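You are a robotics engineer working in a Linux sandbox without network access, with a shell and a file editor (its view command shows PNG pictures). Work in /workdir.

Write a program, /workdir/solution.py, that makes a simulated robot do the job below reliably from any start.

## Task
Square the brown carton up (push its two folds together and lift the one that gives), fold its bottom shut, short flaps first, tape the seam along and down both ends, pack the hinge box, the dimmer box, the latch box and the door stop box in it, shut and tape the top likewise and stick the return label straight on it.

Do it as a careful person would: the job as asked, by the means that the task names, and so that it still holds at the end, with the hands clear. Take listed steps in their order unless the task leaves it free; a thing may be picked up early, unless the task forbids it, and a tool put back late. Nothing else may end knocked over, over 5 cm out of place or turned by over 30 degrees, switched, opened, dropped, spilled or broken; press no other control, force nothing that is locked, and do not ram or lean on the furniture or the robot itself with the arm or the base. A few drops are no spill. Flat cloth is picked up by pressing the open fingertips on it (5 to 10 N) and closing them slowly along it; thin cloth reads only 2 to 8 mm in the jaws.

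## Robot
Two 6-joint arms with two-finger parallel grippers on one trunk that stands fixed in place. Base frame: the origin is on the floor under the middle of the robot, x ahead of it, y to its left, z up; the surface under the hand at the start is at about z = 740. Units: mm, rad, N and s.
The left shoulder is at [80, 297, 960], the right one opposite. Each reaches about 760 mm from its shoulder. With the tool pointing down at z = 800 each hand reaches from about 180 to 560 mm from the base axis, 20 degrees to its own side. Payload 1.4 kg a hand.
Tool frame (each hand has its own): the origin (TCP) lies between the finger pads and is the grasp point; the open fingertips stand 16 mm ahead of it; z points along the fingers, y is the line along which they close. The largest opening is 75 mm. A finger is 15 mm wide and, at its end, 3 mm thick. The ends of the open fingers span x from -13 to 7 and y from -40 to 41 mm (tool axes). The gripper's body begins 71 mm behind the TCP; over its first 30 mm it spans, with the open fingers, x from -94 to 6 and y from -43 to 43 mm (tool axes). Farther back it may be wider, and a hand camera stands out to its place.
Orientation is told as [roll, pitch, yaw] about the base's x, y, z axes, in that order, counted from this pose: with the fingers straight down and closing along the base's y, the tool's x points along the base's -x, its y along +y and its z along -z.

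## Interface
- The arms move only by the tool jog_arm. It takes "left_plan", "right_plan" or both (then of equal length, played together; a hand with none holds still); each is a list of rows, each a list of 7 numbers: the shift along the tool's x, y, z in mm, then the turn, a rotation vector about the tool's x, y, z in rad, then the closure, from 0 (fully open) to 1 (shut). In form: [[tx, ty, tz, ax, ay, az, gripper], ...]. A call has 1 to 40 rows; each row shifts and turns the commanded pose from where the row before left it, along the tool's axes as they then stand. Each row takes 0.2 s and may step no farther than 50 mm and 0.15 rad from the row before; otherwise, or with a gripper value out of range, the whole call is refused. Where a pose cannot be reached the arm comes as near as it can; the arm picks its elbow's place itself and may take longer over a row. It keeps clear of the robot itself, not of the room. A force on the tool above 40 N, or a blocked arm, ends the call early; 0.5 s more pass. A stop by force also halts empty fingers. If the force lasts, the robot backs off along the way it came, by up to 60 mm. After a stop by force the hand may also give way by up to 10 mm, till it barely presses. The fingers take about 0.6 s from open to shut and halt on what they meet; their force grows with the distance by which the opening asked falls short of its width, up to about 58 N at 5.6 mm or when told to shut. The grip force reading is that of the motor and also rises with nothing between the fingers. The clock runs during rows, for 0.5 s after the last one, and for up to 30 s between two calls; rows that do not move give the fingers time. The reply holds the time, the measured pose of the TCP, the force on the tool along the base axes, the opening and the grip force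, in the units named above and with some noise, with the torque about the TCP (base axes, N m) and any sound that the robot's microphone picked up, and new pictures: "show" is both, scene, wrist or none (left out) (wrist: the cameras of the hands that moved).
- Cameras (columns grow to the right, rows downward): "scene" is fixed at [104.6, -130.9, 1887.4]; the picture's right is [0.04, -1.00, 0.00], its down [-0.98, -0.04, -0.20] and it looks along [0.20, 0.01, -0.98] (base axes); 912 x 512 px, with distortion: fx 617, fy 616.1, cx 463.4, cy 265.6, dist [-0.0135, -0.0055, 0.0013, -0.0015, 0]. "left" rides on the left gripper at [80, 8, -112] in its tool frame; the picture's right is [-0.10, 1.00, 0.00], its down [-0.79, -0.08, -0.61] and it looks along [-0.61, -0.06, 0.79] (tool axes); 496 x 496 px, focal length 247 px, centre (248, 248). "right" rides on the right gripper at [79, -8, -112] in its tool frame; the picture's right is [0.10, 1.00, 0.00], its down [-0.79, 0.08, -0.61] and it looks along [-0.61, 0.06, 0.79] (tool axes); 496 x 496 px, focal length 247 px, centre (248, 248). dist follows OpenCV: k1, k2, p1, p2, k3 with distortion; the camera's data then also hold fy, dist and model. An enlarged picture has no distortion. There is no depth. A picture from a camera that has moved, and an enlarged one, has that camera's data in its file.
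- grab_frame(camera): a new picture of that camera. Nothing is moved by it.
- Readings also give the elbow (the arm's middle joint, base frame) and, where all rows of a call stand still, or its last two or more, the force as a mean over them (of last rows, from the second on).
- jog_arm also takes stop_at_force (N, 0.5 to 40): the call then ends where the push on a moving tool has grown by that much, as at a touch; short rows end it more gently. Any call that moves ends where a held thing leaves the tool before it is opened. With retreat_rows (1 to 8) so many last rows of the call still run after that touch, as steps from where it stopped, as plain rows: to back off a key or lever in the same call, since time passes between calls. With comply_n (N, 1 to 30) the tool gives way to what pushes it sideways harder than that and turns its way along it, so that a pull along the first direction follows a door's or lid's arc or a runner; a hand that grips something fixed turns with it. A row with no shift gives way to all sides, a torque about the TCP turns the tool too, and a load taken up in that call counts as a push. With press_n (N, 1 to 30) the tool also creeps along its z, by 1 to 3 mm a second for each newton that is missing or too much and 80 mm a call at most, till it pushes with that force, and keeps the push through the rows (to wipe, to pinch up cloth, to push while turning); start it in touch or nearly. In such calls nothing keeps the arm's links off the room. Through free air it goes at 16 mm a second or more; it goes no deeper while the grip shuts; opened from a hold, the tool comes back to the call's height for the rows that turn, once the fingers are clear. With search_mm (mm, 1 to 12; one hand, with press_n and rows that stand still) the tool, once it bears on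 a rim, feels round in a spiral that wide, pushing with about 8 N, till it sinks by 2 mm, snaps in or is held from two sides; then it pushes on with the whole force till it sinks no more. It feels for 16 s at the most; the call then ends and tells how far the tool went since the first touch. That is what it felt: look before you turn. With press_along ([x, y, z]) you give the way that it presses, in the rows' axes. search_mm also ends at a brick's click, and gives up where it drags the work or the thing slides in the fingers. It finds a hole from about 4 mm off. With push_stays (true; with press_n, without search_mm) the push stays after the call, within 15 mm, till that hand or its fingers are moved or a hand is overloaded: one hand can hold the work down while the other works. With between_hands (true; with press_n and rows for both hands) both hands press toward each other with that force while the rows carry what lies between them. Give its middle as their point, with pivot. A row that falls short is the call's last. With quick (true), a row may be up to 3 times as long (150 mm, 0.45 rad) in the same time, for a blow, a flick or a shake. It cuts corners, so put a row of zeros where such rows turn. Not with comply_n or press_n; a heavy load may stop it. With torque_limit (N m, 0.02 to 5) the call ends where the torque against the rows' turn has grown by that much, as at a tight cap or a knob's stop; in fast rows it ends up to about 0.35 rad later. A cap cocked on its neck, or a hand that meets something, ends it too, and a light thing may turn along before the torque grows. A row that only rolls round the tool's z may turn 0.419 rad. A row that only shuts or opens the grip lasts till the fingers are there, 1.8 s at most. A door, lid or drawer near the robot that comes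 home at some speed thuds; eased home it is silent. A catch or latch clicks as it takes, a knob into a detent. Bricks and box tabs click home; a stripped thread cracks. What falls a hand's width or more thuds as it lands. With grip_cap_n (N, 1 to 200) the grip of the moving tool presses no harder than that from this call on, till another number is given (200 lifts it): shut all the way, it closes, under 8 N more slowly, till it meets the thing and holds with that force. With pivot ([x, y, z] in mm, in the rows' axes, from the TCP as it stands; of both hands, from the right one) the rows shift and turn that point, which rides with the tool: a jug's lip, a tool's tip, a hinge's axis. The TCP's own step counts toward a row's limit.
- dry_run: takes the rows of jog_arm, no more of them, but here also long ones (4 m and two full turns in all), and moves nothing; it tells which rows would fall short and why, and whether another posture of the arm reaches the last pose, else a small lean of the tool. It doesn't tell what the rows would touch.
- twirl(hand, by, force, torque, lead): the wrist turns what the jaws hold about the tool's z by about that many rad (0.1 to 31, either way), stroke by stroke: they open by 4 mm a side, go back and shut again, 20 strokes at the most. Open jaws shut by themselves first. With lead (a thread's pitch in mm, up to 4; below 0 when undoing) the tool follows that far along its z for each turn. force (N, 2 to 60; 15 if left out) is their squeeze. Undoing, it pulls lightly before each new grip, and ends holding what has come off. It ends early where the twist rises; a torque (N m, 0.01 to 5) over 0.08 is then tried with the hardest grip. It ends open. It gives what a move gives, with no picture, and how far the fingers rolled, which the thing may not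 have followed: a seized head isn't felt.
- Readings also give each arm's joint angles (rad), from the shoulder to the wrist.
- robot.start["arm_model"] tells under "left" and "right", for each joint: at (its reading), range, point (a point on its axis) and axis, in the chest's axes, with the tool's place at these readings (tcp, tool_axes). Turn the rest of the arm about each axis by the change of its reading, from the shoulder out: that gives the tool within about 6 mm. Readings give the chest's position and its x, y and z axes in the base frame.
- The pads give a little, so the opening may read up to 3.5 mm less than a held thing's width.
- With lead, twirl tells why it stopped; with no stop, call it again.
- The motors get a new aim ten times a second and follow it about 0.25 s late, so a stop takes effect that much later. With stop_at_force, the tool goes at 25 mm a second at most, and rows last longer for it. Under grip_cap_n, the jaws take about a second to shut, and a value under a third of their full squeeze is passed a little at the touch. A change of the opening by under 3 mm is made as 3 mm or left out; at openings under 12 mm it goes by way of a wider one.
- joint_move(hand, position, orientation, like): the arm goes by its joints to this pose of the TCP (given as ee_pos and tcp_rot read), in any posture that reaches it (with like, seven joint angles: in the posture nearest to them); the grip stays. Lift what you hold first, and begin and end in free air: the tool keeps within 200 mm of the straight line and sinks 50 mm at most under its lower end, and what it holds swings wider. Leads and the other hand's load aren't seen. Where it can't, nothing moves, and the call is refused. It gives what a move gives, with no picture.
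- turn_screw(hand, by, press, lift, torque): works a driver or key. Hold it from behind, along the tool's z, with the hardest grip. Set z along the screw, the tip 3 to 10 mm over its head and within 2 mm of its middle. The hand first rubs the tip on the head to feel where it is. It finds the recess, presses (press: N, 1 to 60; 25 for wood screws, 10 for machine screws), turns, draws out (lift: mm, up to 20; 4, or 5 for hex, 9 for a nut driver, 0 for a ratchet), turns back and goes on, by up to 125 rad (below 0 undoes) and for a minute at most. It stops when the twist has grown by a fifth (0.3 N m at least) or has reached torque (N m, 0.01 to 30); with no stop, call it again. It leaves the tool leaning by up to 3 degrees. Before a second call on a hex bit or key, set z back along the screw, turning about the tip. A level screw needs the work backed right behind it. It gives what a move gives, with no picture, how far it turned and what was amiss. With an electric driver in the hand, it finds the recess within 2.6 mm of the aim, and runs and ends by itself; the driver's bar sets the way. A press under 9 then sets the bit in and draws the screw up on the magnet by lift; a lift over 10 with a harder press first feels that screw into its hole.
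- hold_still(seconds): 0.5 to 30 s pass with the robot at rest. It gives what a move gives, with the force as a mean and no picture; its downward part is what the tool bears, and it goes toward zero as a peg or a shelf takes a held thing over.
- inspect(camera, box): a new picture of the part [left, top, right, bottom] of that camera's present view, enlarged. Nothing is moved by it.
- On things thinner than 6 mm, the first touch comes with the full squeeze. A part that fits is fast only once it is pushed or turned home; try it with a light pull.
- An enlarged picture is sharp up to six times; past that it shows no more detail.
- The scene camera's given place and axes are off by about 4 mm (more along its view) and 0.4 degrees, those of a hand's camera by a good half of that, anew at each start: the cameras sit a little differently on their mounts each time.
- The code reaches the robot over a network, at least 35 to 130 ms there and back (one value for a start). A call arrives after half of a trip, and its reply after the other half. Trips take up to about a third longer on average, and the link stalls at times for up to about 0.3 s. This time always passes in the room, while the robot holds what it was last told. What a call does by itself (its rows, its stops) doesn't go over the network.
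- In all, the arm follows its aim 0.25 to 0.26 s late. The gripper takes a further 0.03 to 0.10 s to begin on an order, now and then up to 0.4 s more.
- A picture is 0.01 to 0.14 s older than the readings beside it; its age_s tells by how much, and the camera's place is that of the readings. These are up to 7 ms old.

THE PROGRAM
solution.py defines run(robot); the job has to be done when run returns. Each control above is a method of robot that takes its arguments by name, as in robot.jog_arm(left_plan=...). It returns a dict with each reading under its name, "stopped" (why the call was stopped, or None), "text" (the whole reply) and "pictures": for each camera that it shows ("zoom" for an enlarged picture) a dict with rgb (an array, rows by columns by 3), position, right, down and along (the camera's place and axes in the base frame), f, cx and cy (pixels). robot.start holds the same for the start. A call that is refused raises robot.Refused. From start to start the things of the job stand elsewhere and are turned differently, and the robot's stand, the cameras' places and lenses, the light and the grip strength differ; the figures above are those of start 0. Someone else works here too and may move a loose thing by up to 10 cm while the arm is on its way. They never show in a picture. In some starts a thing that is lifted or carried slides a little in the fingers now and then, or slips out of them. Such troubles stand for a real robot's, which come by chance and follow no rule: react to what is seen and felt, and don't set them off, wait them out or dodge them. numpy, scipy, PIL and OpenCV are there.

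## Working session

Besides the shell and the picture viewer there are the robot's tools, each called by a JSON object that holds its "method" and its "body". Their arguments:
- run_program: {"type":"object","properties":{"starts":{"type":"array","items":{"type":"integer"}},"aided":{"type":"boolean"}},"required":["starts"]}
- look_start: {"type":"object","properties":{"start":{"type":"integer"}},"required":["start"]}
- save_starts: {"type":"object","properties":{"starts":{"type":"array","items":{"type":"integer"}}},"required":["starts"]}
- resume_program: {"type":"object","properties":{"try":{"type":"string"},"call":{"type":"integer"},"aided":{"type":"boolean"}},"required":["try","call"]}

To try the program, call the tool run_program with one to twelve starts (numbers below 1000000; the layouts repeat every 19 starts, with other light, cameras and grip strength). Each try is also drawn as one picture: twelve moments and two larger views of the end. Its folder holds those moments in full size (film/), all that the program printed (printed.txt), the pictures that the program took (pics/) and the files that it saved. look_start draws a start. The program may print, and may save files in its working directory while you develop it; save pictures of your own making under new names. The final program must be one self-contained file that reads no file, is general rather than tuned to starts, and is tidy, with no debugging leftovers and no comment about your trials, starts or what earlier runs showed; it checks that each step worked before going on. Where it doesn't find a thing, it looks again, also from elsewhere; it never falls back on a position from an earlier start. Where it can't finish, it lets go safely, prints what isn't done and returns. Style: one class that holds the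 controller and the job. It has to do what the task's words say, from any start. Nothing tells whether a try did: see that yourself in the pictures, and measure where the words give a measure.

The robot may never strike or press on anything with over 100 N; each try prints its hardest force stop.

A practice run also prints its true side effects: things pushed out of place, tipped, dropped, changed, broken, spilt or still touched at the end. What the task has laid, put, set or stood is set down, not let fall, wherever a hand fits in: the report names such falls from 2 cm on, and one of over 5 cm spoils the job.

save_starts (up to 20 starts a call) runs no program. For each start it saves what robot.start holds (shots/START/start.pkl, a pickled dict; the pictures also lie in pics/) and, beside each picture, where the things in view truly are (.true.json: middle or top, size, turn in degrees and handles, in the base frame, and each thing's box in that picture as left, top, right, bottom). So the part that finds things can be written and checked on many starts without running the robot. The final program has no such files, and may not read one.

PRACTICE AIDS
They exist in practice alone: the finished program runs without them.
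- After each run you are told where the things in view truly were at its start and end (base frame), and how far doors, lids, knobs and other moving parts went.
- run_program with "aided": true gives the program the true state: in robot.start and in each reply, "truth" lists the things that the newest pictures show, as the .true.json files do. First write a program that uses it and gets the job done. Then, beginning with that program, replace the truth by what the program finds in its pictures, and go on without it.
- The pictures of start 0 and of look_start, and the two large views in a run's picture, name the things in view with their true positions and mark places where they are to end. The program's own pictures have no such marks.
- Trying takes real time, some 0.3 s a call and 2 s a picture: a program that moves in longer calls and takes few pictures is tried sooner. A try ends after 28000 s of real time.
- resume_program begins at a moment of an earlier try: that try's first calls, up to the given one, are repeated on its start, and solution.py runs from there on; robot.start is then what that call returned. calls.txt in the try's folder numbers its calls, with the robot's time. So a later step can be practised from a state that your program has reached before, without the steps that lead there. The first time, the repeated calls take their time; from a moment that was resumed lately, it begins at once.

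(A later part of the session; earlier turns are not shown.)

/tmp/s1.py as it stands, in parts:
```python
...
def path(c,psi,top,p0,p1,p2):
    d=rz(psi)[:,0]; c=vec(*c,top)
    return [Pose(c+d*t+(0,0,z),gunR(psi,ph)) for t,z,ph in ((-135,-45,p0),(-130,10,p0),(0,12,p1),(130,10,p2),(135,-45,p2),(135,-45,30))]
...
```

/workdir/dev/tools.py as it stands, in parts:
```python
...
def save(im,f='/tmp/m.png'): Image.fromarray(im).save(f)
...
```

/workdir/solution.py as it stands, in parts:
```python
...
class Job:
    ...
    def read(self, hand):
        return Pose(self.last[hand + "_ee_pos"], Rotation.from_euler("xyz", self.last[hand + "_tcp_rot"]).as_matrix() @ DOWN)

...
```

```bash
cd /workdir && sed -n 2000,2436p solution.py
```

```text
        (x, turn), dark = self.best(product(range(-14, 15), np.arange(-7, 7.5, 0.5)), darkness, 1)
        if dark > 0.06:
            self.put_carton(self.carton.moved(turned(x / 3, turn)))

    def gun_on(self, carton, y, z, tilt):
        """The right hand's pose that holds the gun upright with its roller on the seam's plane."""
        return carton @ Pose((0, y, z), Gun.upright(tilt)) @ Gun.LYING.inv() @ self.hold["right"]

    def fetch_gun(self):
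        """Lift the gun clear of the things round it and bring it, upright, to the carton's right end."""
        if self.gun_room(Gun.BACKHAND, self.spots["gun"]) < -3:
            self.move_gun(self.rest)
        if self.take("right", "gun", Gun.BACKHAND):
            self.find_seam()
            self.need(self.go("right", self.raised("right", 90)), "the gun slipped out")
            self.travel("right", self.gun_on(self.carton.pose, -156, 20, 5))
            self.find_held("right")

    def tape(self):
        """Draw the gun up the right end, along the seam and down the left end, while the left hand holds the carton."""
        carton = self.carton.pose
        holder = [self.resting("left"), 18.0]
        last_tilt, steady, _ = self.plan_stroke(carton, self.hold["right"], self.blocks("carton"))
        wall, top = Carton.HALF[1] + Gun.ROLLER - 4, Carton.HALF[2] + Gun.ROLLER

        def roll(y, z, tilt, ahead=0.0, up=0.0, free=None):
            force, self.point["right"] = carton.R @ vec(0, ahead, up), self.hold["right"].inv()(Gun.LYING.p)
            hold = holder[0].pushing(-holder[1] * UP - force * (0.5, 0.5, 0), holder[0](0, 0, 16))
            self.need(self.firm(right=self.gun_on(carton, y, z, tilt).pushing(force, carton(0, y, z)), left=hold, cap=6,
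                                free={"left": UP, **({"right": carton.R[:, free]} if free else {})}), "the tape gun was stopped")
            reached = carton.inv()(self.at("right")(self.point["right"]))
            self.need(norm(reached - (0, max(y, reached[1]), z)) < 34, "the tape gun was held back")
            return reached

        def along_wall(end, tilt, first, *heights):
            """If no tape is heard to run, the roller is off the seam's line, and it is tried a little to either side."""
            nonlocal carton
            for turn in (0, 4, -8):
                carton = carton @ Pose((-end * 94 * sin(turn), 0, 0), rz(turn))
                steps, heard = [(gap, first, force) for gap, force in ((9, 0), (5, 0), (1, 2), (0, 5), (0, 6.5))], ""
                for gap, z, force in steps + [(0, z, 6) for z in heights]:
                    roll(end * (wall + gap), z, tilt, -end * force, -0.8 * end * (z != first), force and 1)
                    heard += self.last["text"]
                if re.search(r"heard:.*\brip", heard):
                    return
                roll(end * (wall + 9), heights[-1], tilt)
            raise Failed("the tape did not stick")

        roll(-wall - 18, 6, 5)
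        along_wall(-1, 5, 6, 15, 24, 33, 39)
        for z, force in ((42, 5), (43, 1.5), (54, 0.5), (66, 0)):
            roll(-wall, z, 5, force, 1, force and 1)
        any(roll(3 - wall, top + 6, 5, 0, 1)[2] > top + 2 for _ in range(4))
        roll(13 - wall, top + 5, 10)
        for n in range(8):  # the roller may stick at the edge and then jump ahead
            passed = roll(-113, top + 2, 15, 0.4 * n)[1]
            if passed > -117:
                break
        for y, force in ((-113, 3), (-112, 7), (-98, 7), (-80, 7), (-60, 7), (-40, 7), (-20, 7), (0, 7)):
            passed = roll(np.clip(passed - 15, y, 0), top, 15, 0.1 * force, -force, 2)[1]
        self.ease("left")
        self.go("left", [holder[0], holder[0] + 35 * UP], speed=60)
        self.travel("left", steady + 30 * UP, 0)
        self.go("left", [steady, steady.pushing(-16 * UP, steady(0, 0, 16))], speed=60)
        holder[:] = self.resting("left"), 16.0
        for y in (0, 20, 40, 60, 80, 97, 108, 113):
            roll(y, top, np.interp(y, (0, 97), (20, last_tilt)), 0.7, -7, 2)
        roll(114, top + 2, last_tilt)
        roll(wall + 5, top + 3, last_tilt)
        for gap in (12, 18, 24, 30):  # till roller and blade come clear of the edge
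            roll(wall + gap, top - 8, last_tilt)
            if roll(wall + gap, 37, last_tilt)[2] < 41:
                break
        along_wall(1, last_tilt, 38, 31, 23, 15, 8)
        roll(wall + 6, 8, 30, -3, 0, 1)  # the blade comes onto the tape
        roll(wall + 20, 25, 40)
        self.ease()
        self.move(left=[steady, steady + 35 * UP], right=self.gun_on(carton, wall + 20, 90, 40), speed=80)
        self.point["right"] = vec(0, 0, 16)

    def taped(self):
        """Whether the flaps lie shut, with tape all along the seam and down both ends."""
        if self.see_carton().upper.min() < 85:
            return False
        carton, (_, wall, top) = self.carton.pose, Carton.HALF
        strips = [(UP, [(0, y, top) for y in range(-110, 111, 20)])] + [
            (carton.R[:, 1] * end, [(0, end * wall, z) for z in (42, 34, 26, 20)]) for end in (1, -1)]
        for hand, (facing, strip) in zip(HANDS, strips[1:]):
            self.watch(hand, carton(strip[0]), facing=facing)
        views, bare = self.screened(self.views_of(carton.p, 200)), 0
        for facing, strip in strips:
            points, contrasts = carton(vec(strip)[:, None] + np.outer((-48, 48, -8, 8), (1, 0, 0))), [np.full(len(strip), np.nan)]
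            for view, error in product(views, (-5, 0, 5)):
                shades = np.log(view.sample(view.project(points + error * facing), cv2.blur(view.rgb, (3, 3))) + 8.0)
                shades[~view.sees(points)[1] | (unit(view.pose.p - points) @ facing < 0.35)] = np.nan
                contrasts.append(np.fmax(*np.fmin.reduce(norm(shades[:, 2:, None] - shades[:, None, :2]), 2).T))
            bare += np.sum(np.fmax.reduce(contrasts) < 0.1)
        return bare < 2

    def seal(self):
        """Shut the upper flaps and tape them."""
        try:
            self.press_shut()
            self.repeat(self.fetch_gun, lambda: self.carried["right"], "fetching the tape gun", ["right"])
            self.tape()
        except Failed:
            self.carton, self.guesses = self.carton.sprung(), [self.carton] * int(self.carton.upper.min() > 85)
            raise
        self.guesses = [self.carton.sprung()]
        self.move_gun(self.rest)

    # ---- the boxes

    def grasps(self, name, tilts=(-32, -40, -25), shifts=(0, -8, 8), leans=(0,)):
        """Poses of the tool across a box, from its spot: by default those with which the hand fits into the carton."""
        length, _, height = self.shape[name].looks[0].size
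        return [Pose(R=rz(turn)) @ Pose((shift, 0, max(20.5, height - 10) + abs(lean) / 4), rx(lean) @ pointing(0, 90 + tilt))
                for lean, shift, tilt, turn in product(leans, shifts, tilts, (0, 180)) if abs(shift) < length / 2 - 13]

    def best_grasp(self, name, spot, grasps=None, blocks=None):
        """The best of some grasps, or of all there are, on a box at a spot, and its rating."""
        grasps = grasps or self.grasps(name, (-15, -30, 0, -42, 15, -52, 30), (0, 12, -12, 21, -21, 28, -28), (0, 14, -14))
        blocks = blocks or self.blocks("table", name)
        return self.best(grasps, lambda grasp, beat: self.rate(self.packer, [spot @ grasp + up * UP for up in (0, 30, 65)], blocks,
                                                               self.gape(name, grasp) - 2, beat=max(beat, -3)), 5)

    def draw_near(self, name):
        """Slide a box that is out of reach toward the shoulder, with a fingertip on its top."""
        start, shape, blocks = self.spots[name], self.shape[name], self.blocks("table", name)

        def rating(end, _):
            return min(*[distance(placed(start.toward(end, t), shape.balls), blocks) for t in (0.4, 0.7, 1)], self.best_grasp(name, end)[1])

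        ends = (start + far * rz(turn) @ unit(BASE[self.packer] - start.p) for turn, far in product((0, 20, -20, 40, -40), (110, 80, 50)))
        self.slide(name, start, self.best(ends, rating, 5)[0], 6, **{self.packer: [shape.looks[0].size * UP]})
        self.find(name)

    def shift_box(self, name):
        """Move a box out of the carton's way, to a place from where it can be packed."""
        grasp, room = self.best_grasp(name, self.spots[name])
        if room < 1:
            return self.draw_near(name)
        balls, blocks, packing = self.shape[name].balls, self.blocks("table", name) + self.zone, self.grasps(name, shifts=(0,))

        def rating(place, beat):
            worst = min((distance(placed(place, balls), blocks) - 20) / 3, self.on_table(place.p) - 30)
            for grasps in ([grasp], packing):
                if worst > max(beat, 0):
                    worst = min(worst, self.best_grasp(name, place, grasps)[1])
            return worst

        turn = heading(grasp.R[:, 1]) - 90
        azimuths = SIDE[self.packer] * vec(sorted(range(-20, 93, 4), key=lambda azimuth: abs(azimuth - 15)))
        places = [Pose(BASE[self.packer] + rz(azimuth) @ vec(radius, 0, 0), rz(azimuth - turn + skew)) for skew, radius, azimuth in
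                  product((0, 40, -40, 80, -80), (380, 350, 410, 320, 440, 290, 470, 500, 530), azimuths)]
        place, room = self.best(places, rating, 5)
        self.need(room > 0, "there is no free place for the %s" % name)
        if self.take(self.packer, name, grasp):
            self.set_down(self.packer, place)
            self.find(name)

    def in_carton(self, point):
        carton = self.carton
        return bool(carton and carton.height == Carton.ON_BOTTOM and (abs(carton.pose.inv()(point)) < Carton.HALF)[:2].all())

    def far_end(self):
        """The end of the carton away from the packing arm's shoulder: only there has the hand room to set a box down."""
        return -np.sign(self.carton.spot.inv()(BASE[self.packer])[1])

    def way_in(self):
        """The way of the held box down between the flaps, to a corner at the far end."""
        name, carton, end, hold = self.carried[self.packer], self.carton, self.far_end(), self.hold[self.packer]
        length, width, _ = self.shape[name].looks[0].size
        blocks = carton.blocks()[:8] + self.blocks("table", "carton")

        def way(pitch, inner, gap, lean, side):
            R = ry(-side * lean) @ rx(end * pitch) @ rz(90 + 90 * end - heading(hold.R[:, 1]))
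            place = Pose((side * (width / 2 + gap), end * (length / 2 + inner), 2 * Carton.BOARD + (width * sin(lean) + length * abs(sin(pitch))) / 2), R)
            return [carton.spot @ (place + (-side * inward, 0, up)) for inward, up in ((20, 200), (14, 130), (2, 50), (0, 14), (0, 0))]

        def rating(option, beat):
            places = way(*option)[::-1]
            room = distance(placed(places[0], self.shape[name].balls), blocks) - 7
            return room if room <= beat else min(room, self.rate(self.packer, [p @ hold for p in places], blocks, width + 3, beat=beat))

        option, room = self.best(product((0, 7, -7, 14, -14), (8, 13, 4), (12, 17, 7, 2), (6, 11, 0), (1, -1)), rating, 5)
        self.need(room > -7, "there is no room for the %s in the carton" % name)
        return way(*option)

    def loose(self):
        """The boxes that are not packed, the nearest first."""
        return sorted((name for name in BOXES if not self.in_carton(self.spots[name].p)), key=lambda name: norm(self.spots[name].p - BASE[self.packer]))

    def packed(self):
        return [name for name in BOXES if name not in self.loose()]

    def put_carton(self, carton):
        """Note where the carton is, with the boxes in it."""
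        for name in self.packed():
            self.put(name, carton.spot @ self.carton.spot.inv() @ self.spots[name])
        self.carton = carton

    def look_in(self):
        """See from above how the boxes lie in the carton."""
        def over(dip):
            return [self.carton.spot @ tip_at((-10, 0, 220), pointing(90 * self.far_end(), dip))]

        self.travel(self.packer, *over(*self.choose(self.packer, over, product((85, 78, 70, 60)), self.blocks(), 75, enough=3, what="a look")), 75)
        views = self.views_of(self.carton.pose.p, 260)
        self.find_carton(views)
        for name in self.packed():
            if not self.search(name, views, self.spots[name].p, 0, 0.36):
                with suppress(Failed):  # a box that is seen nowhere else lies hidden behind a wall
                    self.find(name)

    def turn_carton(self, spot):
        self.take_ends(spot, [self.packer])
        self.let_go(self.packer)
        self.look_in()

    def pack_next(self):
        """Take the next step of packing: two boxes go in at one end, then the carton is turned for the other two."""
        self.find_carton()
        if sum(self.carton.spot.inv()(self.spots[name].p)[1] * self.far_end() > 0 for name in self.packed()) > 1:
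            return self.turn_carton(self.pack_spots[int(self.far_end() != SIDE[self.packer])])
        for name in self.loose():
            grasp, room = self.best_grasp(name, self.spots[name], self.grasps(name))
            if room > 0:
                if self.take(self.packer, name, grasp):
                    self.set_down(self.packer)
                    self.look_in()
                return
        self.shift_box(self.loose()[0])

    # ---- the label

    @staticmethod
    def hanging(place, bend):
        """The label, from where it is pinched: flat in its first third, and bending down from there."""
        parts, edge = [], place @ Pose((-5, 0, 0))
        for turn in (0, bend, bend / 4):
            edge = edge @ Pose(R=ry(turn)) @ Pose((38, 0, 0))
            parts.append(Block(edge @ Pose((-19, 0, 0)), (38, 76, 0.6), "white"))
        return parts

    def label_place(self):
        """The middle of the near flap."""
        return self.carton.pose @ Pose((-43, 0, Carton.HALF[2]), rz(-90))

    def swivel(self, spot):
        """Turn the shut carton to the left, with a push on each long wall."""
        stages, ways = [self.carton.moved(self.carton.spot.toward(spot, t)) for t in np.linspace(0, 1, 7)], {}
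        for k, hand in enumerate(HANDS, 2):
            def way(lean):
                walls = [(stages[0], 22, 85), (stages[0], 22, 25), *[(c, 3, 25) for c in stages], (stages[-1], 22, 25), (stages[-1], 22, 85)]
                return [tip_at(c.wall(k)[0](gap, 85, up), self.astride(hand, c.wall(k)[0], lean)) for c, gap, up in walls]

            ways[hand] = way(*self.choose(hand, way, product((20, 32, 8, 44, -5)), self.blocks("carton", *BOXES), 0, enough=8, what="a turn"))
        self.approach_carton(**{h: (ways[h][0], 0) for h in HANDS})
        self.move(**ways, speed=50, spin=20)
        self.put_carton(stages[-1])

    def stick_label(self):
        """Take the label by its free end, lay it on the near flap from the other end on, and press it down with the left hand."""
        top, blocks = self.label_place(), self.blocks("label") + self.things["label"][1:]

        def picking(hold, dip):
            label = self.spots["label"] @ LABEL.pose
            astride = label @ Pose((-36 - dip / 9, 0, -3), ry(dip)) @ Pose((-16, 0, 0)) @ hold
            pinch = label @ Pose((-21, 0, 0), ry(dip)) @ Pose((-34, 0, 0)) @ hold  # the free end is bent up from where it sticks
            return [astride.ahead(-38), astride, pinch, pinch + label.R @ vec(-25, 0, 65)]

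        def laying(hold, dip):
            heights = (95, 66, 52, 38, 25, 33 * sin(dip))
            return [top @ Pose((57 - np.sqrt(108 ** 2 - min(up, 60) ** 2), 0, up), ry(dip)) @ hold for up in heights]

        def pressing(bearing, dip, roll, x=36, up=3):
            return tip_at(top(x, 0, up), pointing(bearing, dip, roll))

        def plan(roll, bearing):
            hold = Pose(R=pointing(bearing, 0, roll))
            found = [self.best(dips, lambda dip, beat: self.rate("right", way(hold, dip), blocks, 24, touching=45, beat=beat), 5)
                     for way, dips in ((picking, (20, 26, 32, 40, 48, 56)), (laying, (20, 26, 32, 40)))]
            other, around = self.balls("right", laying(hold, found[1][0])[-1], 24), self.blocks("carton")
            found.append(self.best(product((-50, -20, -80, 10), (50, 65, 38), (0, 90, -90)),
                                   lambda style, beat: self.rate("left", [pressing(*style), pressing(*style, 50, 60)], around, 0, other, beat=beat), 8))
            return hold, *zip(*found)

        plans = (plan(*option) for option in product((90, -90), (0, 12, -12, 24, -24)))
        (hold, (steep, dip, style), rooms), room = self.best(plans, lambda plan, _: min(plan[2]), 5)
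        self.need(room > -3, "the hands have no room for the label")
        before = picking(hold, steep)[0], max(24, 0.68 * steep)
        self.travel("right", *before)
        self.need(self.find("label") < 12, "the label was moved")
        self.travel("right", *before)
        _, astride, pinch, lifted = picking(hold, steep)
        trim = self.settle(within=1.5, right=astride)["right"]
        self.play({"right": [(astride.toward(pinch, t) + trim, 1 - (1 - t) * before[1] / 75) for t in np.linspace(0, 1, 7)]})
        self.jaws("right", 0, grip_cap_n=200)
        self.go("right", lifted, speed=40)
        self.watch("left", top(0, 0, 70), facing=unit(UP + top.R[:, 0]))
        self.held["right"] = placed(hold.inv(), chain((30, 0, 0, 30), (80, 0, -15, 38), 3))
        self.travel("right", laying(hold, dip)[0] + 25 * UP, speed=150)
        self.settle(within=1.5, right=laying(hold, dip)[0])
        tool, views = self.at("right"), self.screened(self.views_of(top(0, 0, 70), 130))
        x, score = fit(views, lambda x: self.hanging(tool @ hold.inv() @ Pose((*x[:2], 0), rz(x[2])), x[3]), [(2, 0, 0, 14)],
                       (7, 5, 6, 12), 16)
        self.held["right"] = None
        feeder = self.spots["label"].p
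        self.need(score > 0.35 or not self.search("label", self.views_of(feeder, 170), feeder, 0, 0.5), "the label was missed")
        x *= score > 0.35
        way = laying(Pose((*x[:2], 0), rz(x[2])).inv() @ hold, dip)
        trim = self.settle(within=1.2, right=way[0])["right"]
        self.travel("left", pressing(*style, 75, 70), 0)
        for pose in way[1:]:
            self.go("right", pose + trim, speed=30, rest=1)
        self.go("left", pressing(*style, 36, 15), speed=60)
        self.dab(pressing(*style))
        self.jaws("right", 10)
        back = top.R @ vec(-45, 0, 3)
        self.go("right", [way[-1] + back, way[-1] + back + 60 * UP], speed=40)
        self.watch("right", top.p)
        for x in (0, -38):
            self.go("left", [self.aim("left").ahead(0) + 22 * UP, pressing(*style, x, 25)], speed=60)
            self.dab(pressing(*style, x))
        self.go("left", [self.aim("left").ahead(0), self.raised("left", 50)], speed=60)

    def dab(self, pose):
        self.go("left", [pose, pose.pushing(-9 * UP, pose(0, 0, 16))], speed=50, rest=4)

    def labelled(self):
        """Whether the label is seen lying straight on the carton."""
        self.see_carton()
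        top = self.label_place()
        x, score = fit(self.screened(self.views_of(top.p, 150)), lambda x: [Block(top @ Pose((*x[:2], 0.5), rz(x[2])), LABEL.size, "white")],
                       [(0, 0, 0)], (20, 20, 15))
        if score > 0.4 and abs(x[2]) > 8:
            print("The label lies %.0f degrees askew." % abs(x[2]))
        return score > 0.4

    # ---- the job

    def get_ready(self):
        self.find_all(self.survey())
        self.plan_spots()
        self.make_room()

    def make_room(self):
        """Move boxes out of the carton's way, and away from where it would bar the hand's way to them."""
        standing = [block for spot in self.pack_spots for block in Carton(spot, Carton.ON_BOTTOM).blocks()[:8]]

        def barred(name):
            behind = distance(chain((*self.spots[name].p, 0), (*BASE[self.packer], 0), 20) + (0, 0, 50, 0), standing) < 50
            return behind and self.best_grasp(name, self.spots[name], blocks=standing)[1] < 5

        def in_the_way():
            return [name for name in self.loose() if distance(self.things[name][0].balls(), self.zone) < 12 or barred(name)]

        self.repeat(lambda: self.shift_box(in_the_way()[0]), lambda: not in_the_way(), "making room", [self.packer], 10)

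    def open_carton(self):
        self.repeat(self.slide_carton, lambda: self.see_carton().spot is self.flat_spot(), "sliding the carton round")
        self.repeat(lambda: self.break_open() if self.carton.square < 12 else self.bend_over(), lambda: self.see_carton().square > 68,
                    "squaring the carton up", tries=6)

    def set_upright(self, spot, height):
        self.repeat(lambda: self.stand_up(spot, height), lambda: self.see_carton().height, "standing the carton up")

    def bottom_up(self):
        self.home, self.rest = self.spots["gun"], self.gun_rest()
        self.move_gun(self.rest)
        self.set_upright(Pose(self.fold_spot.p, self.carton.spot.R), Carton.ON_FLAPS)

    def close(self):
        self.repeat(self.seal, self.taped, "shutting and taping", tries=4)

    def turn_over(self):
        """Lay the carton over and stand it up again, far enough in for its swinging foot to come down on the table."""
        spot = self.turn_spot
        inward = np.clip(75 - self.on_table(spot(-Carton.HALF[0], 0, 0)), 10, min(60, 495 - spot.p[0]))
        self.repeat(lambda: self.topple(spot @ Pose((35, 0, 0))), lambda: not self.see_carton().height, "laying the carton over")
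        self.set_upright(spot @ Pose((inward, 0, 0)), Carton.ON_BOTTOM)

    def centre_carton(self):
        spot = self.pack_spots[0]
        self.repeat(lambda: self.turn_carton(spot), lambda: self.carton.spot.off(spot, 100) < 42, "shifting the carton", [self.packer])

    def pack(self):
        self.centre_carton()
        self.repeat(self.pack_next, lambda: not self.loose(), "packing", [self.packer], 20)
        self.centre_carton()

    def label(self):
        """Turn the carton so that the right hand can lay the label along the seam, and stick it on."""
        here, around = self.carton.spot, self.blocks("table", "trunk", "carton", *BOXES)
        spot, _ = self.best(self.spots_round(450, -25, 100, range(-45, 61, 15), range(-20, 81, 20)),
                            lambda spot, _: min(self.standing_room(here.toward(spot, t), around) for t in (0.3, 0.6, 1)), 16)
        self.repeat(lambda: self.swivel(spot), lambda: self.see_carton().spot.yaw() > 90, "turning the carton")
        self.repeat(self.stick_label, self.labelled, "sticking the label on", tries=3)

    def put_gun_back(self):
        """Lay the gun where it was, or as near to that as the hand has room."""
        miss = self.home.inv() @ self.spots["gun"]
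        near = (self.home @ Pose(Gun.MIDDLE + far * rz(bearing)[:, 0], rz(turn * far)) @ Pose(-Gun.MIDDLE)
                for far, turn, bearing in product((12, 22, 30, 35), (0, 0.62, -0.62), range(0, 360, 15)))
        if norm(miss(Gun.MIDDLE) - Gun.MIDDLE) > 36 or abs(miss.yaw()) > 23:
            self.move_gun(self.handy_spot(self.home, near))
        self.watch("right", self.carton.pose.p)

    def stages(self):
        return [("finding the things", self.get_ready), ("squaring the carton up", self.open_carton), ("standing it bottom up", self.bottom_up),
                ("shutting and taping the bottom", self.close), ("turning it over", self.turn_over), ("packing the boxes", self.pack),
                ("shutting and taping the top", self.close), ("putting the tape gun back", self.put_gun_back),
                ("sticking the label on", self.label)]

    def run(self):
        """Do the job. If a stage can't be done, let go, put the gun back and tell what is left."""
        stages = self.stages()
        for n, (_, stage) in enumerate(stages):
            try:
                stage()
            except Failed as trouble:
                print("Stopped: %s. Not done: %s." % (trouble, "; ".join(what for what, _ in stages[n:])))
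                return self.leave_off()
        print("The carton is packed, taped and labelled.")

    def leave_off(self):
        try:
            self.back_off(*HANDS)
            if self.rest:
                self.put_gun_back()
        except Failed as trouble:
            print("While clearing up, %s." % trouble)


def run(robot):
    Job(robot).run()
```

```bash
cd /workdir && python3 - <<'E'
import ast,re
s=open('solution.py').read(); t=ast.parse(s)
names=[n.name for n in ast.walk(t) if isinstance(n,(ast.FunctionDef,ast.ClassDef))]
for n in t.body:
    if isinstance(n,ast.Assign):
        for x in ast.walk(n.targets[0]):
            if isinstance(x,ast.Name): names.append(x.id)
    if isinstance(n,ast.ClassDef):
        for m in n.body:
            if isinstance(m,ast.Assign):
                for x in ast.walk(m.targets[0]):
                    if isinstance(x,ast.Name): names.append(x.id)
    if isinstance(n,(ast.Import,ast.ImportFrom)):
        names+= [a.asname or a.name for a in n.names]
print('unused',[n for n in set(names) if len(re.findall(r'\b'+n+r'\b',s))<2 and not n.startswith('__')])
attrs=set(re.findall(r'self\.(\w+)',s))
print('attr once',[a for a in attrs if len(re.findall(r'\b'+a+r'\b',s))<2])
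# unused locals / args
for f in ast.walk(t):
    if isinstance(f,ast.FunctionDef):
        st={x.id for x in ast.walk(f) if isinstance(x,ast.Name) and isinstance(x.ctx,ast.Store)}|{a.arg for a in f.args.args+f.args.kwonlyargs}
        ld={x.id for x in ast.walk(f) if isinstance(x,ast.Name) and isinstance(x.ctx,ast.Load)}
        u=st-ld-{'_','self'}
        if u: print(f.name,u)
E
grep -nE 'truth|open\(|pickle|note\(|DEV|imwrite|\.save\(|sleep|trial|earlier|layout' solution.py; grep -n 'print(' solution.py; grep -n '#' solution.py | sed 's/^\([0-9]*\):.*#/\1 #/' | head -80; head -5 runs/114_start1010/calls.txt; sed -n 345,375p runs/114_start1010/calls.txt | cut -c1-170
```

```text
unused ['least_squares']
attr once []
move_gun {'room'}
stick_label {'rooms'}
rating {'beat'}
step {'room'}
1595:    def break_open(self):
2362:        self.repeat(lambda: self.break_open() if self.carton.square < 12 else self.bend_over(), lambda: self.see_carton().square > 68,
1436:                print("While %s, %s." % (what, trouble))
2337:            print("The label lies %.0f degrees askew." % abs(x[2]))
2422:                print("Stopped: %s. Not done: %s." % (trouble, "; ".join(what for what, _ in stages[n:])))
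2424:        print("The carton is packed, taped and labelled.")
2432:            print("While clearing up, %s." % trouble)
17 # the elbow is kept short of straight
19 # N m / rad
21 # the right hand's opening astride the carton's fold
22 # where an arm's first axis meets the table's plane
277 # the share of its folding that a flap keeps when it is let go
329 # from the spot under its roll
332 # of its weight; of its roll, where a fingertip drags it
403 # hue, its spread and least saturation, with the table's grey for white
534 # where card meets its like, a step in shade tells the edge
547 # these often meet their like
608 # ---- poses: "read" is what the motors tell, all others are corrected by the calibration
654 # ---- motion
713 # card that yields between the fingers is no lost load
797 # ---- keeping clear of things
955 # ---- cameras and self-calibration
1105 # ---- seeing
1298 # ---- taking things and setting them down
1440 # ---- where the work is done
1475 # the left wrist at the far flap
1501 # ---- squaring up
1593 # the hands jump as the creases give
1642 # ---- turning the carton
1718 # ---- flaps
1828 # the near flap is bent in already and keeps the short ones down
1835 # leant out, so that the short flap doesn't rub on it
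1906 # a flap that was folded before runs ahead
1913 # ---- the tape gun
2054 # the roller may stick at the edge and then jump ahead
2069 # till roller and blade come clear of the edge
2074 # the blade comes onto the tape
2111 # ---- the boxes
2212 # a box that is seen nowhere else lies hidden behind a wall
2234 # ---- the label
2269 # the free end is bent up from where it sticks
2340 # ---- the job
1 1.3 s jog_arm
2 4.7 s jog_arm
3 4.8 s grab_frame
4 4.9 s grab_frame
5 7.5 s jog_arm
345 478.3 s jog_arm
346 482.6 s jog_arm
347 482.7 s inspect
348 482.8 s grab_frame
349 482.9 s grab_frame
350 484.8 s jog_arm
351 485.8 s jog_arm
352 486.6 s jog_arm
353 487.9 s jog_arm
354 489.1 s jog_arm
355 490.1 s jog_arm
356 491.3 s jog_arm
357 492.4 s jog_arm
358 493.5 s jog_arm
359 494.7 s jog_arm
360 495.9 s jog_arm
361 497.1 s jog_arm
362 498.3 s jog_arm
363 499.6 s jog_arm
364 500.8 s jog_arm
365 501.6 s jog_arm
366 502.8 s jog_arm
367 504.1 s jog_arm
368 505.4 s jog_arm
369 506.6 s jog_arm
370 507.6 s jog_arm
371 508.4 s jog_arm
372 511.0 s jog_arm
373 514.3 s jog_arm
374 516.9 s jog_arm
375 517.0 s inspect
```

```bash
cd /workdir && cat > dev/tapes.py <<'E'
import glob,os,sys
from PIL import Image, ImageDraw
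def groups(d):
    fs=sorted(glob.glob(d+'/pics/*.png'),key=lambda f:int(os.path.basename(f).split('_')[0]))
    G=[];last=-9
    for f in fs:
        n=int(os.path.basename(f).split('_')[0])
        if n-last>1: G.append([n-last,[]])
        G[-1][1].append(f); last=n
    return G
rows=[]
for d in sys.argv[1:]:
    G=groups('runs/'+d)
    idx=[i for i,g in enumerate(G) if 52<=g[0]<=72 and any('right' in f for f in G[i-1][1])]
    print(d,[(G[i][0],os.path.basename(G[i][1][0])) for i in idx])
    rows.append((d,[f for i in (idx[0],idx[-1]) for f in G[i+3][1][:3]]))
s=300
W=Image.new('RGB',(6*s,len(rows)*s))
for r,(d,fs) in enumerate(rows):
    for c,f in enumerate(fs):
        im=Image.open(f).convert('RGB'); im.thumbnail((s,s)); ImageDraw.Draw(im).text((3,3),d[-4:]+' '+os.path.basename(f),fill=(255,255,0)); W.paste(im,(c*s,r*s))
W.save('/tmp/m.png')
E
python3 dev/tapes.py 114_start1010 114_start1011 114_start1012 114_start1013 114_start1014
```

```text
114_start1010 [(58, '353_zoom.png'), (57, '772_zoom.png')]
114_start1011 [(58, '326_zoom.png'), (55, '748_zoom.png')]
114_start1012 [(58, '325_zoom.png'), (55, '826_zoom.png')]
114_start1013 [(58, '389_zoom.png'), (55, '816_zoom.png')]
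114_start1014 [(58, '326_zoom.png'), (55, '774_zoom.png')]
```

View /tmp/m.png

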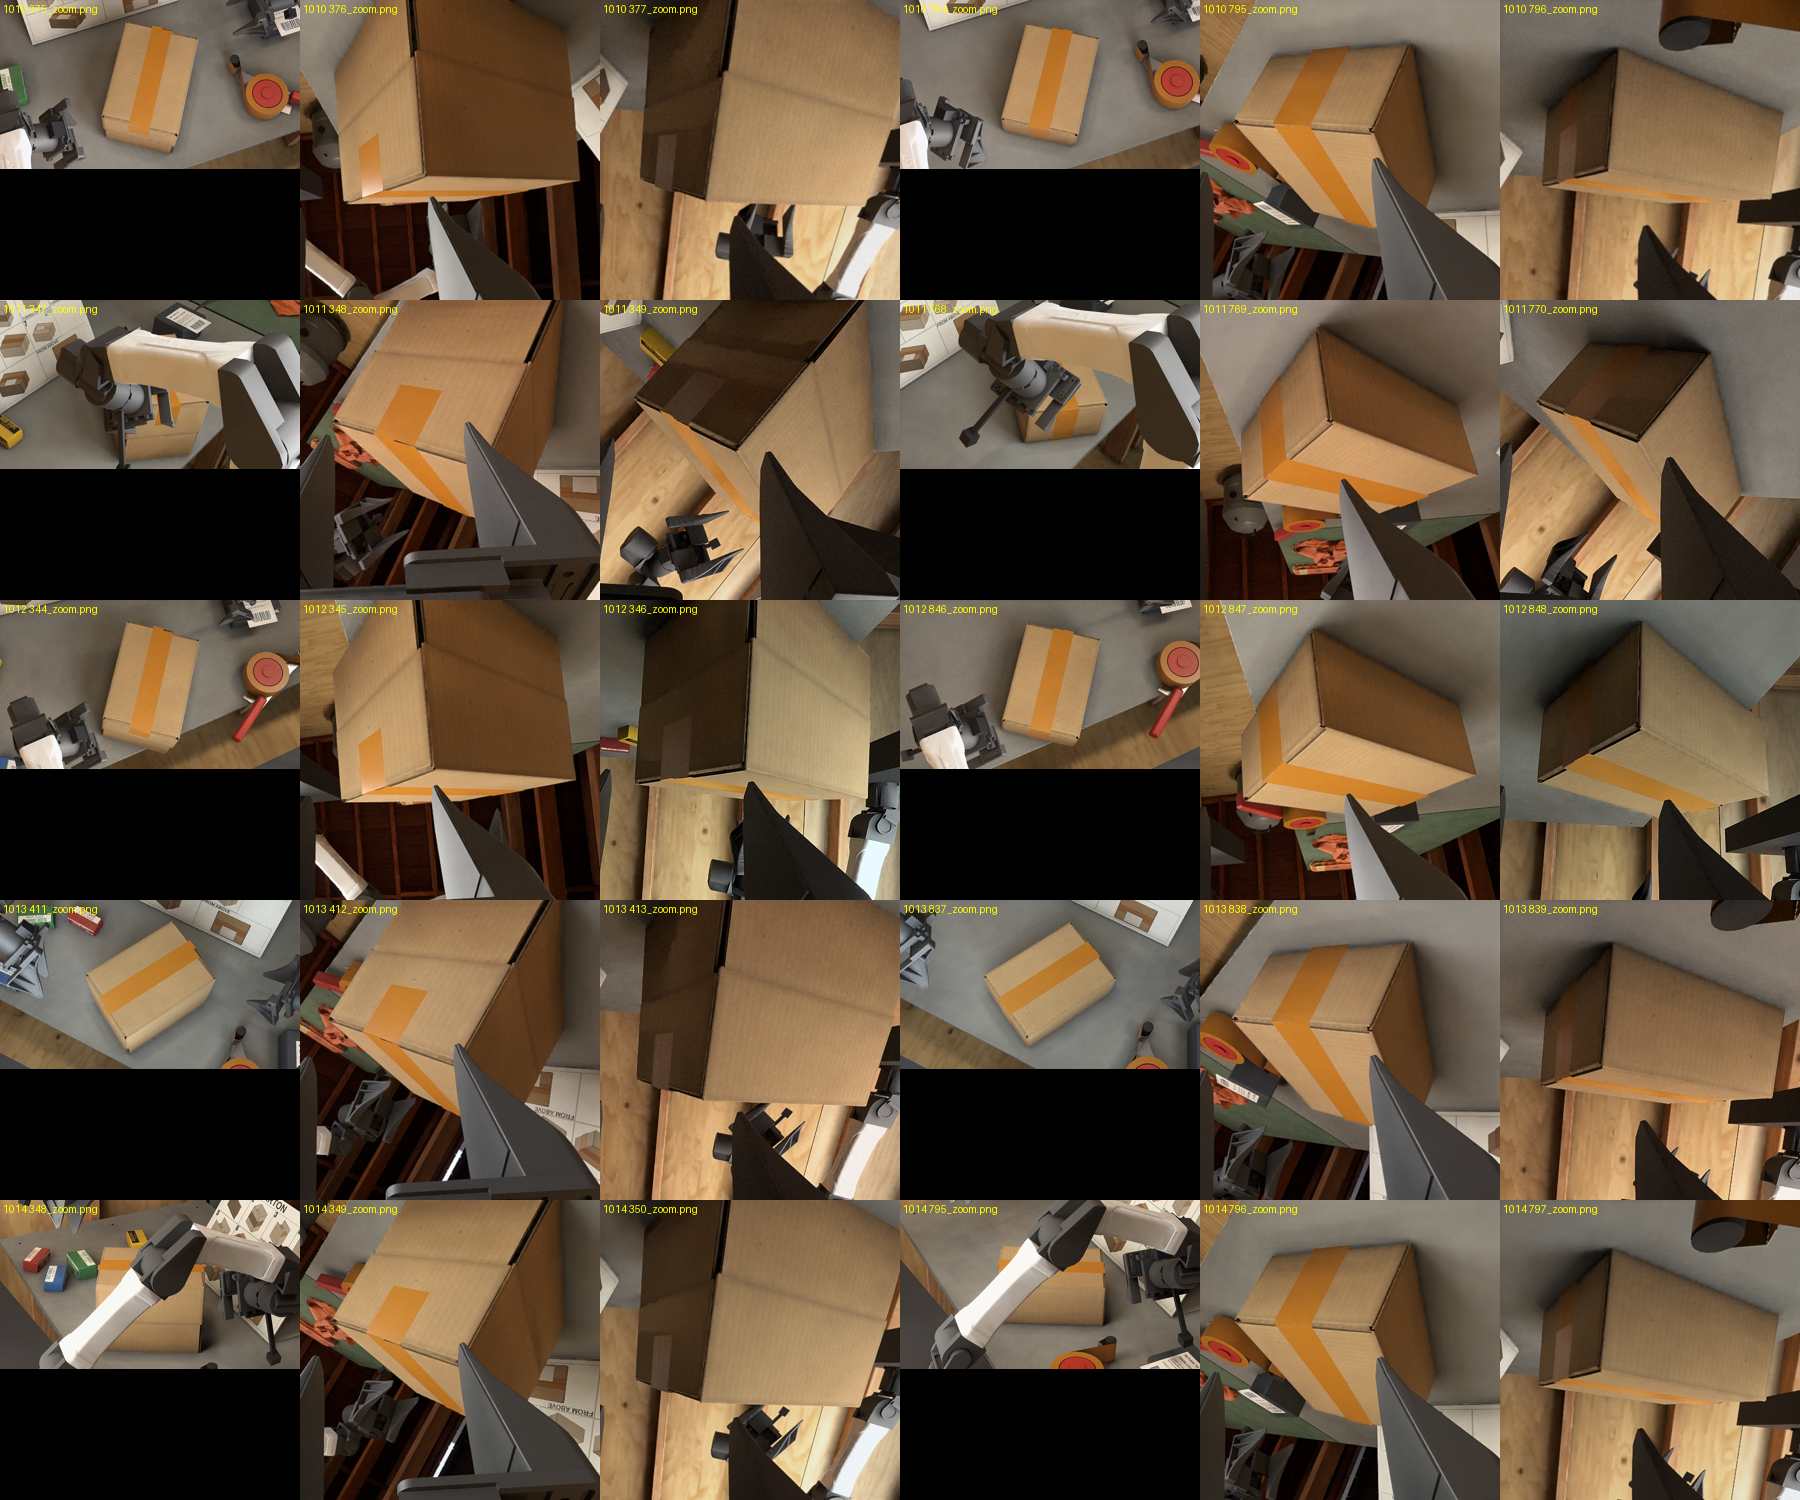

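```bash
cd /workdir && python3 dev/tapes.py 114_start1015 114_start1016 114_start1017 114_start1018 114_start1063
```

```text
114_start1015 [(57, '326_zoom.png'), (55, '724_zoom.png')]
114_start1016 [(59, '327_zoom.png'), (56, '752_zoom.png')]
114_start1017 [(59, '324_zoom.png'), (55, '722_zoom.png')]
114_start1018 [(58, '354_zoom.png'), (56, '772_zoom.png')]
114_start1063 [(58, '530_zoom.png'), (55, '943_zoom.png')]
```

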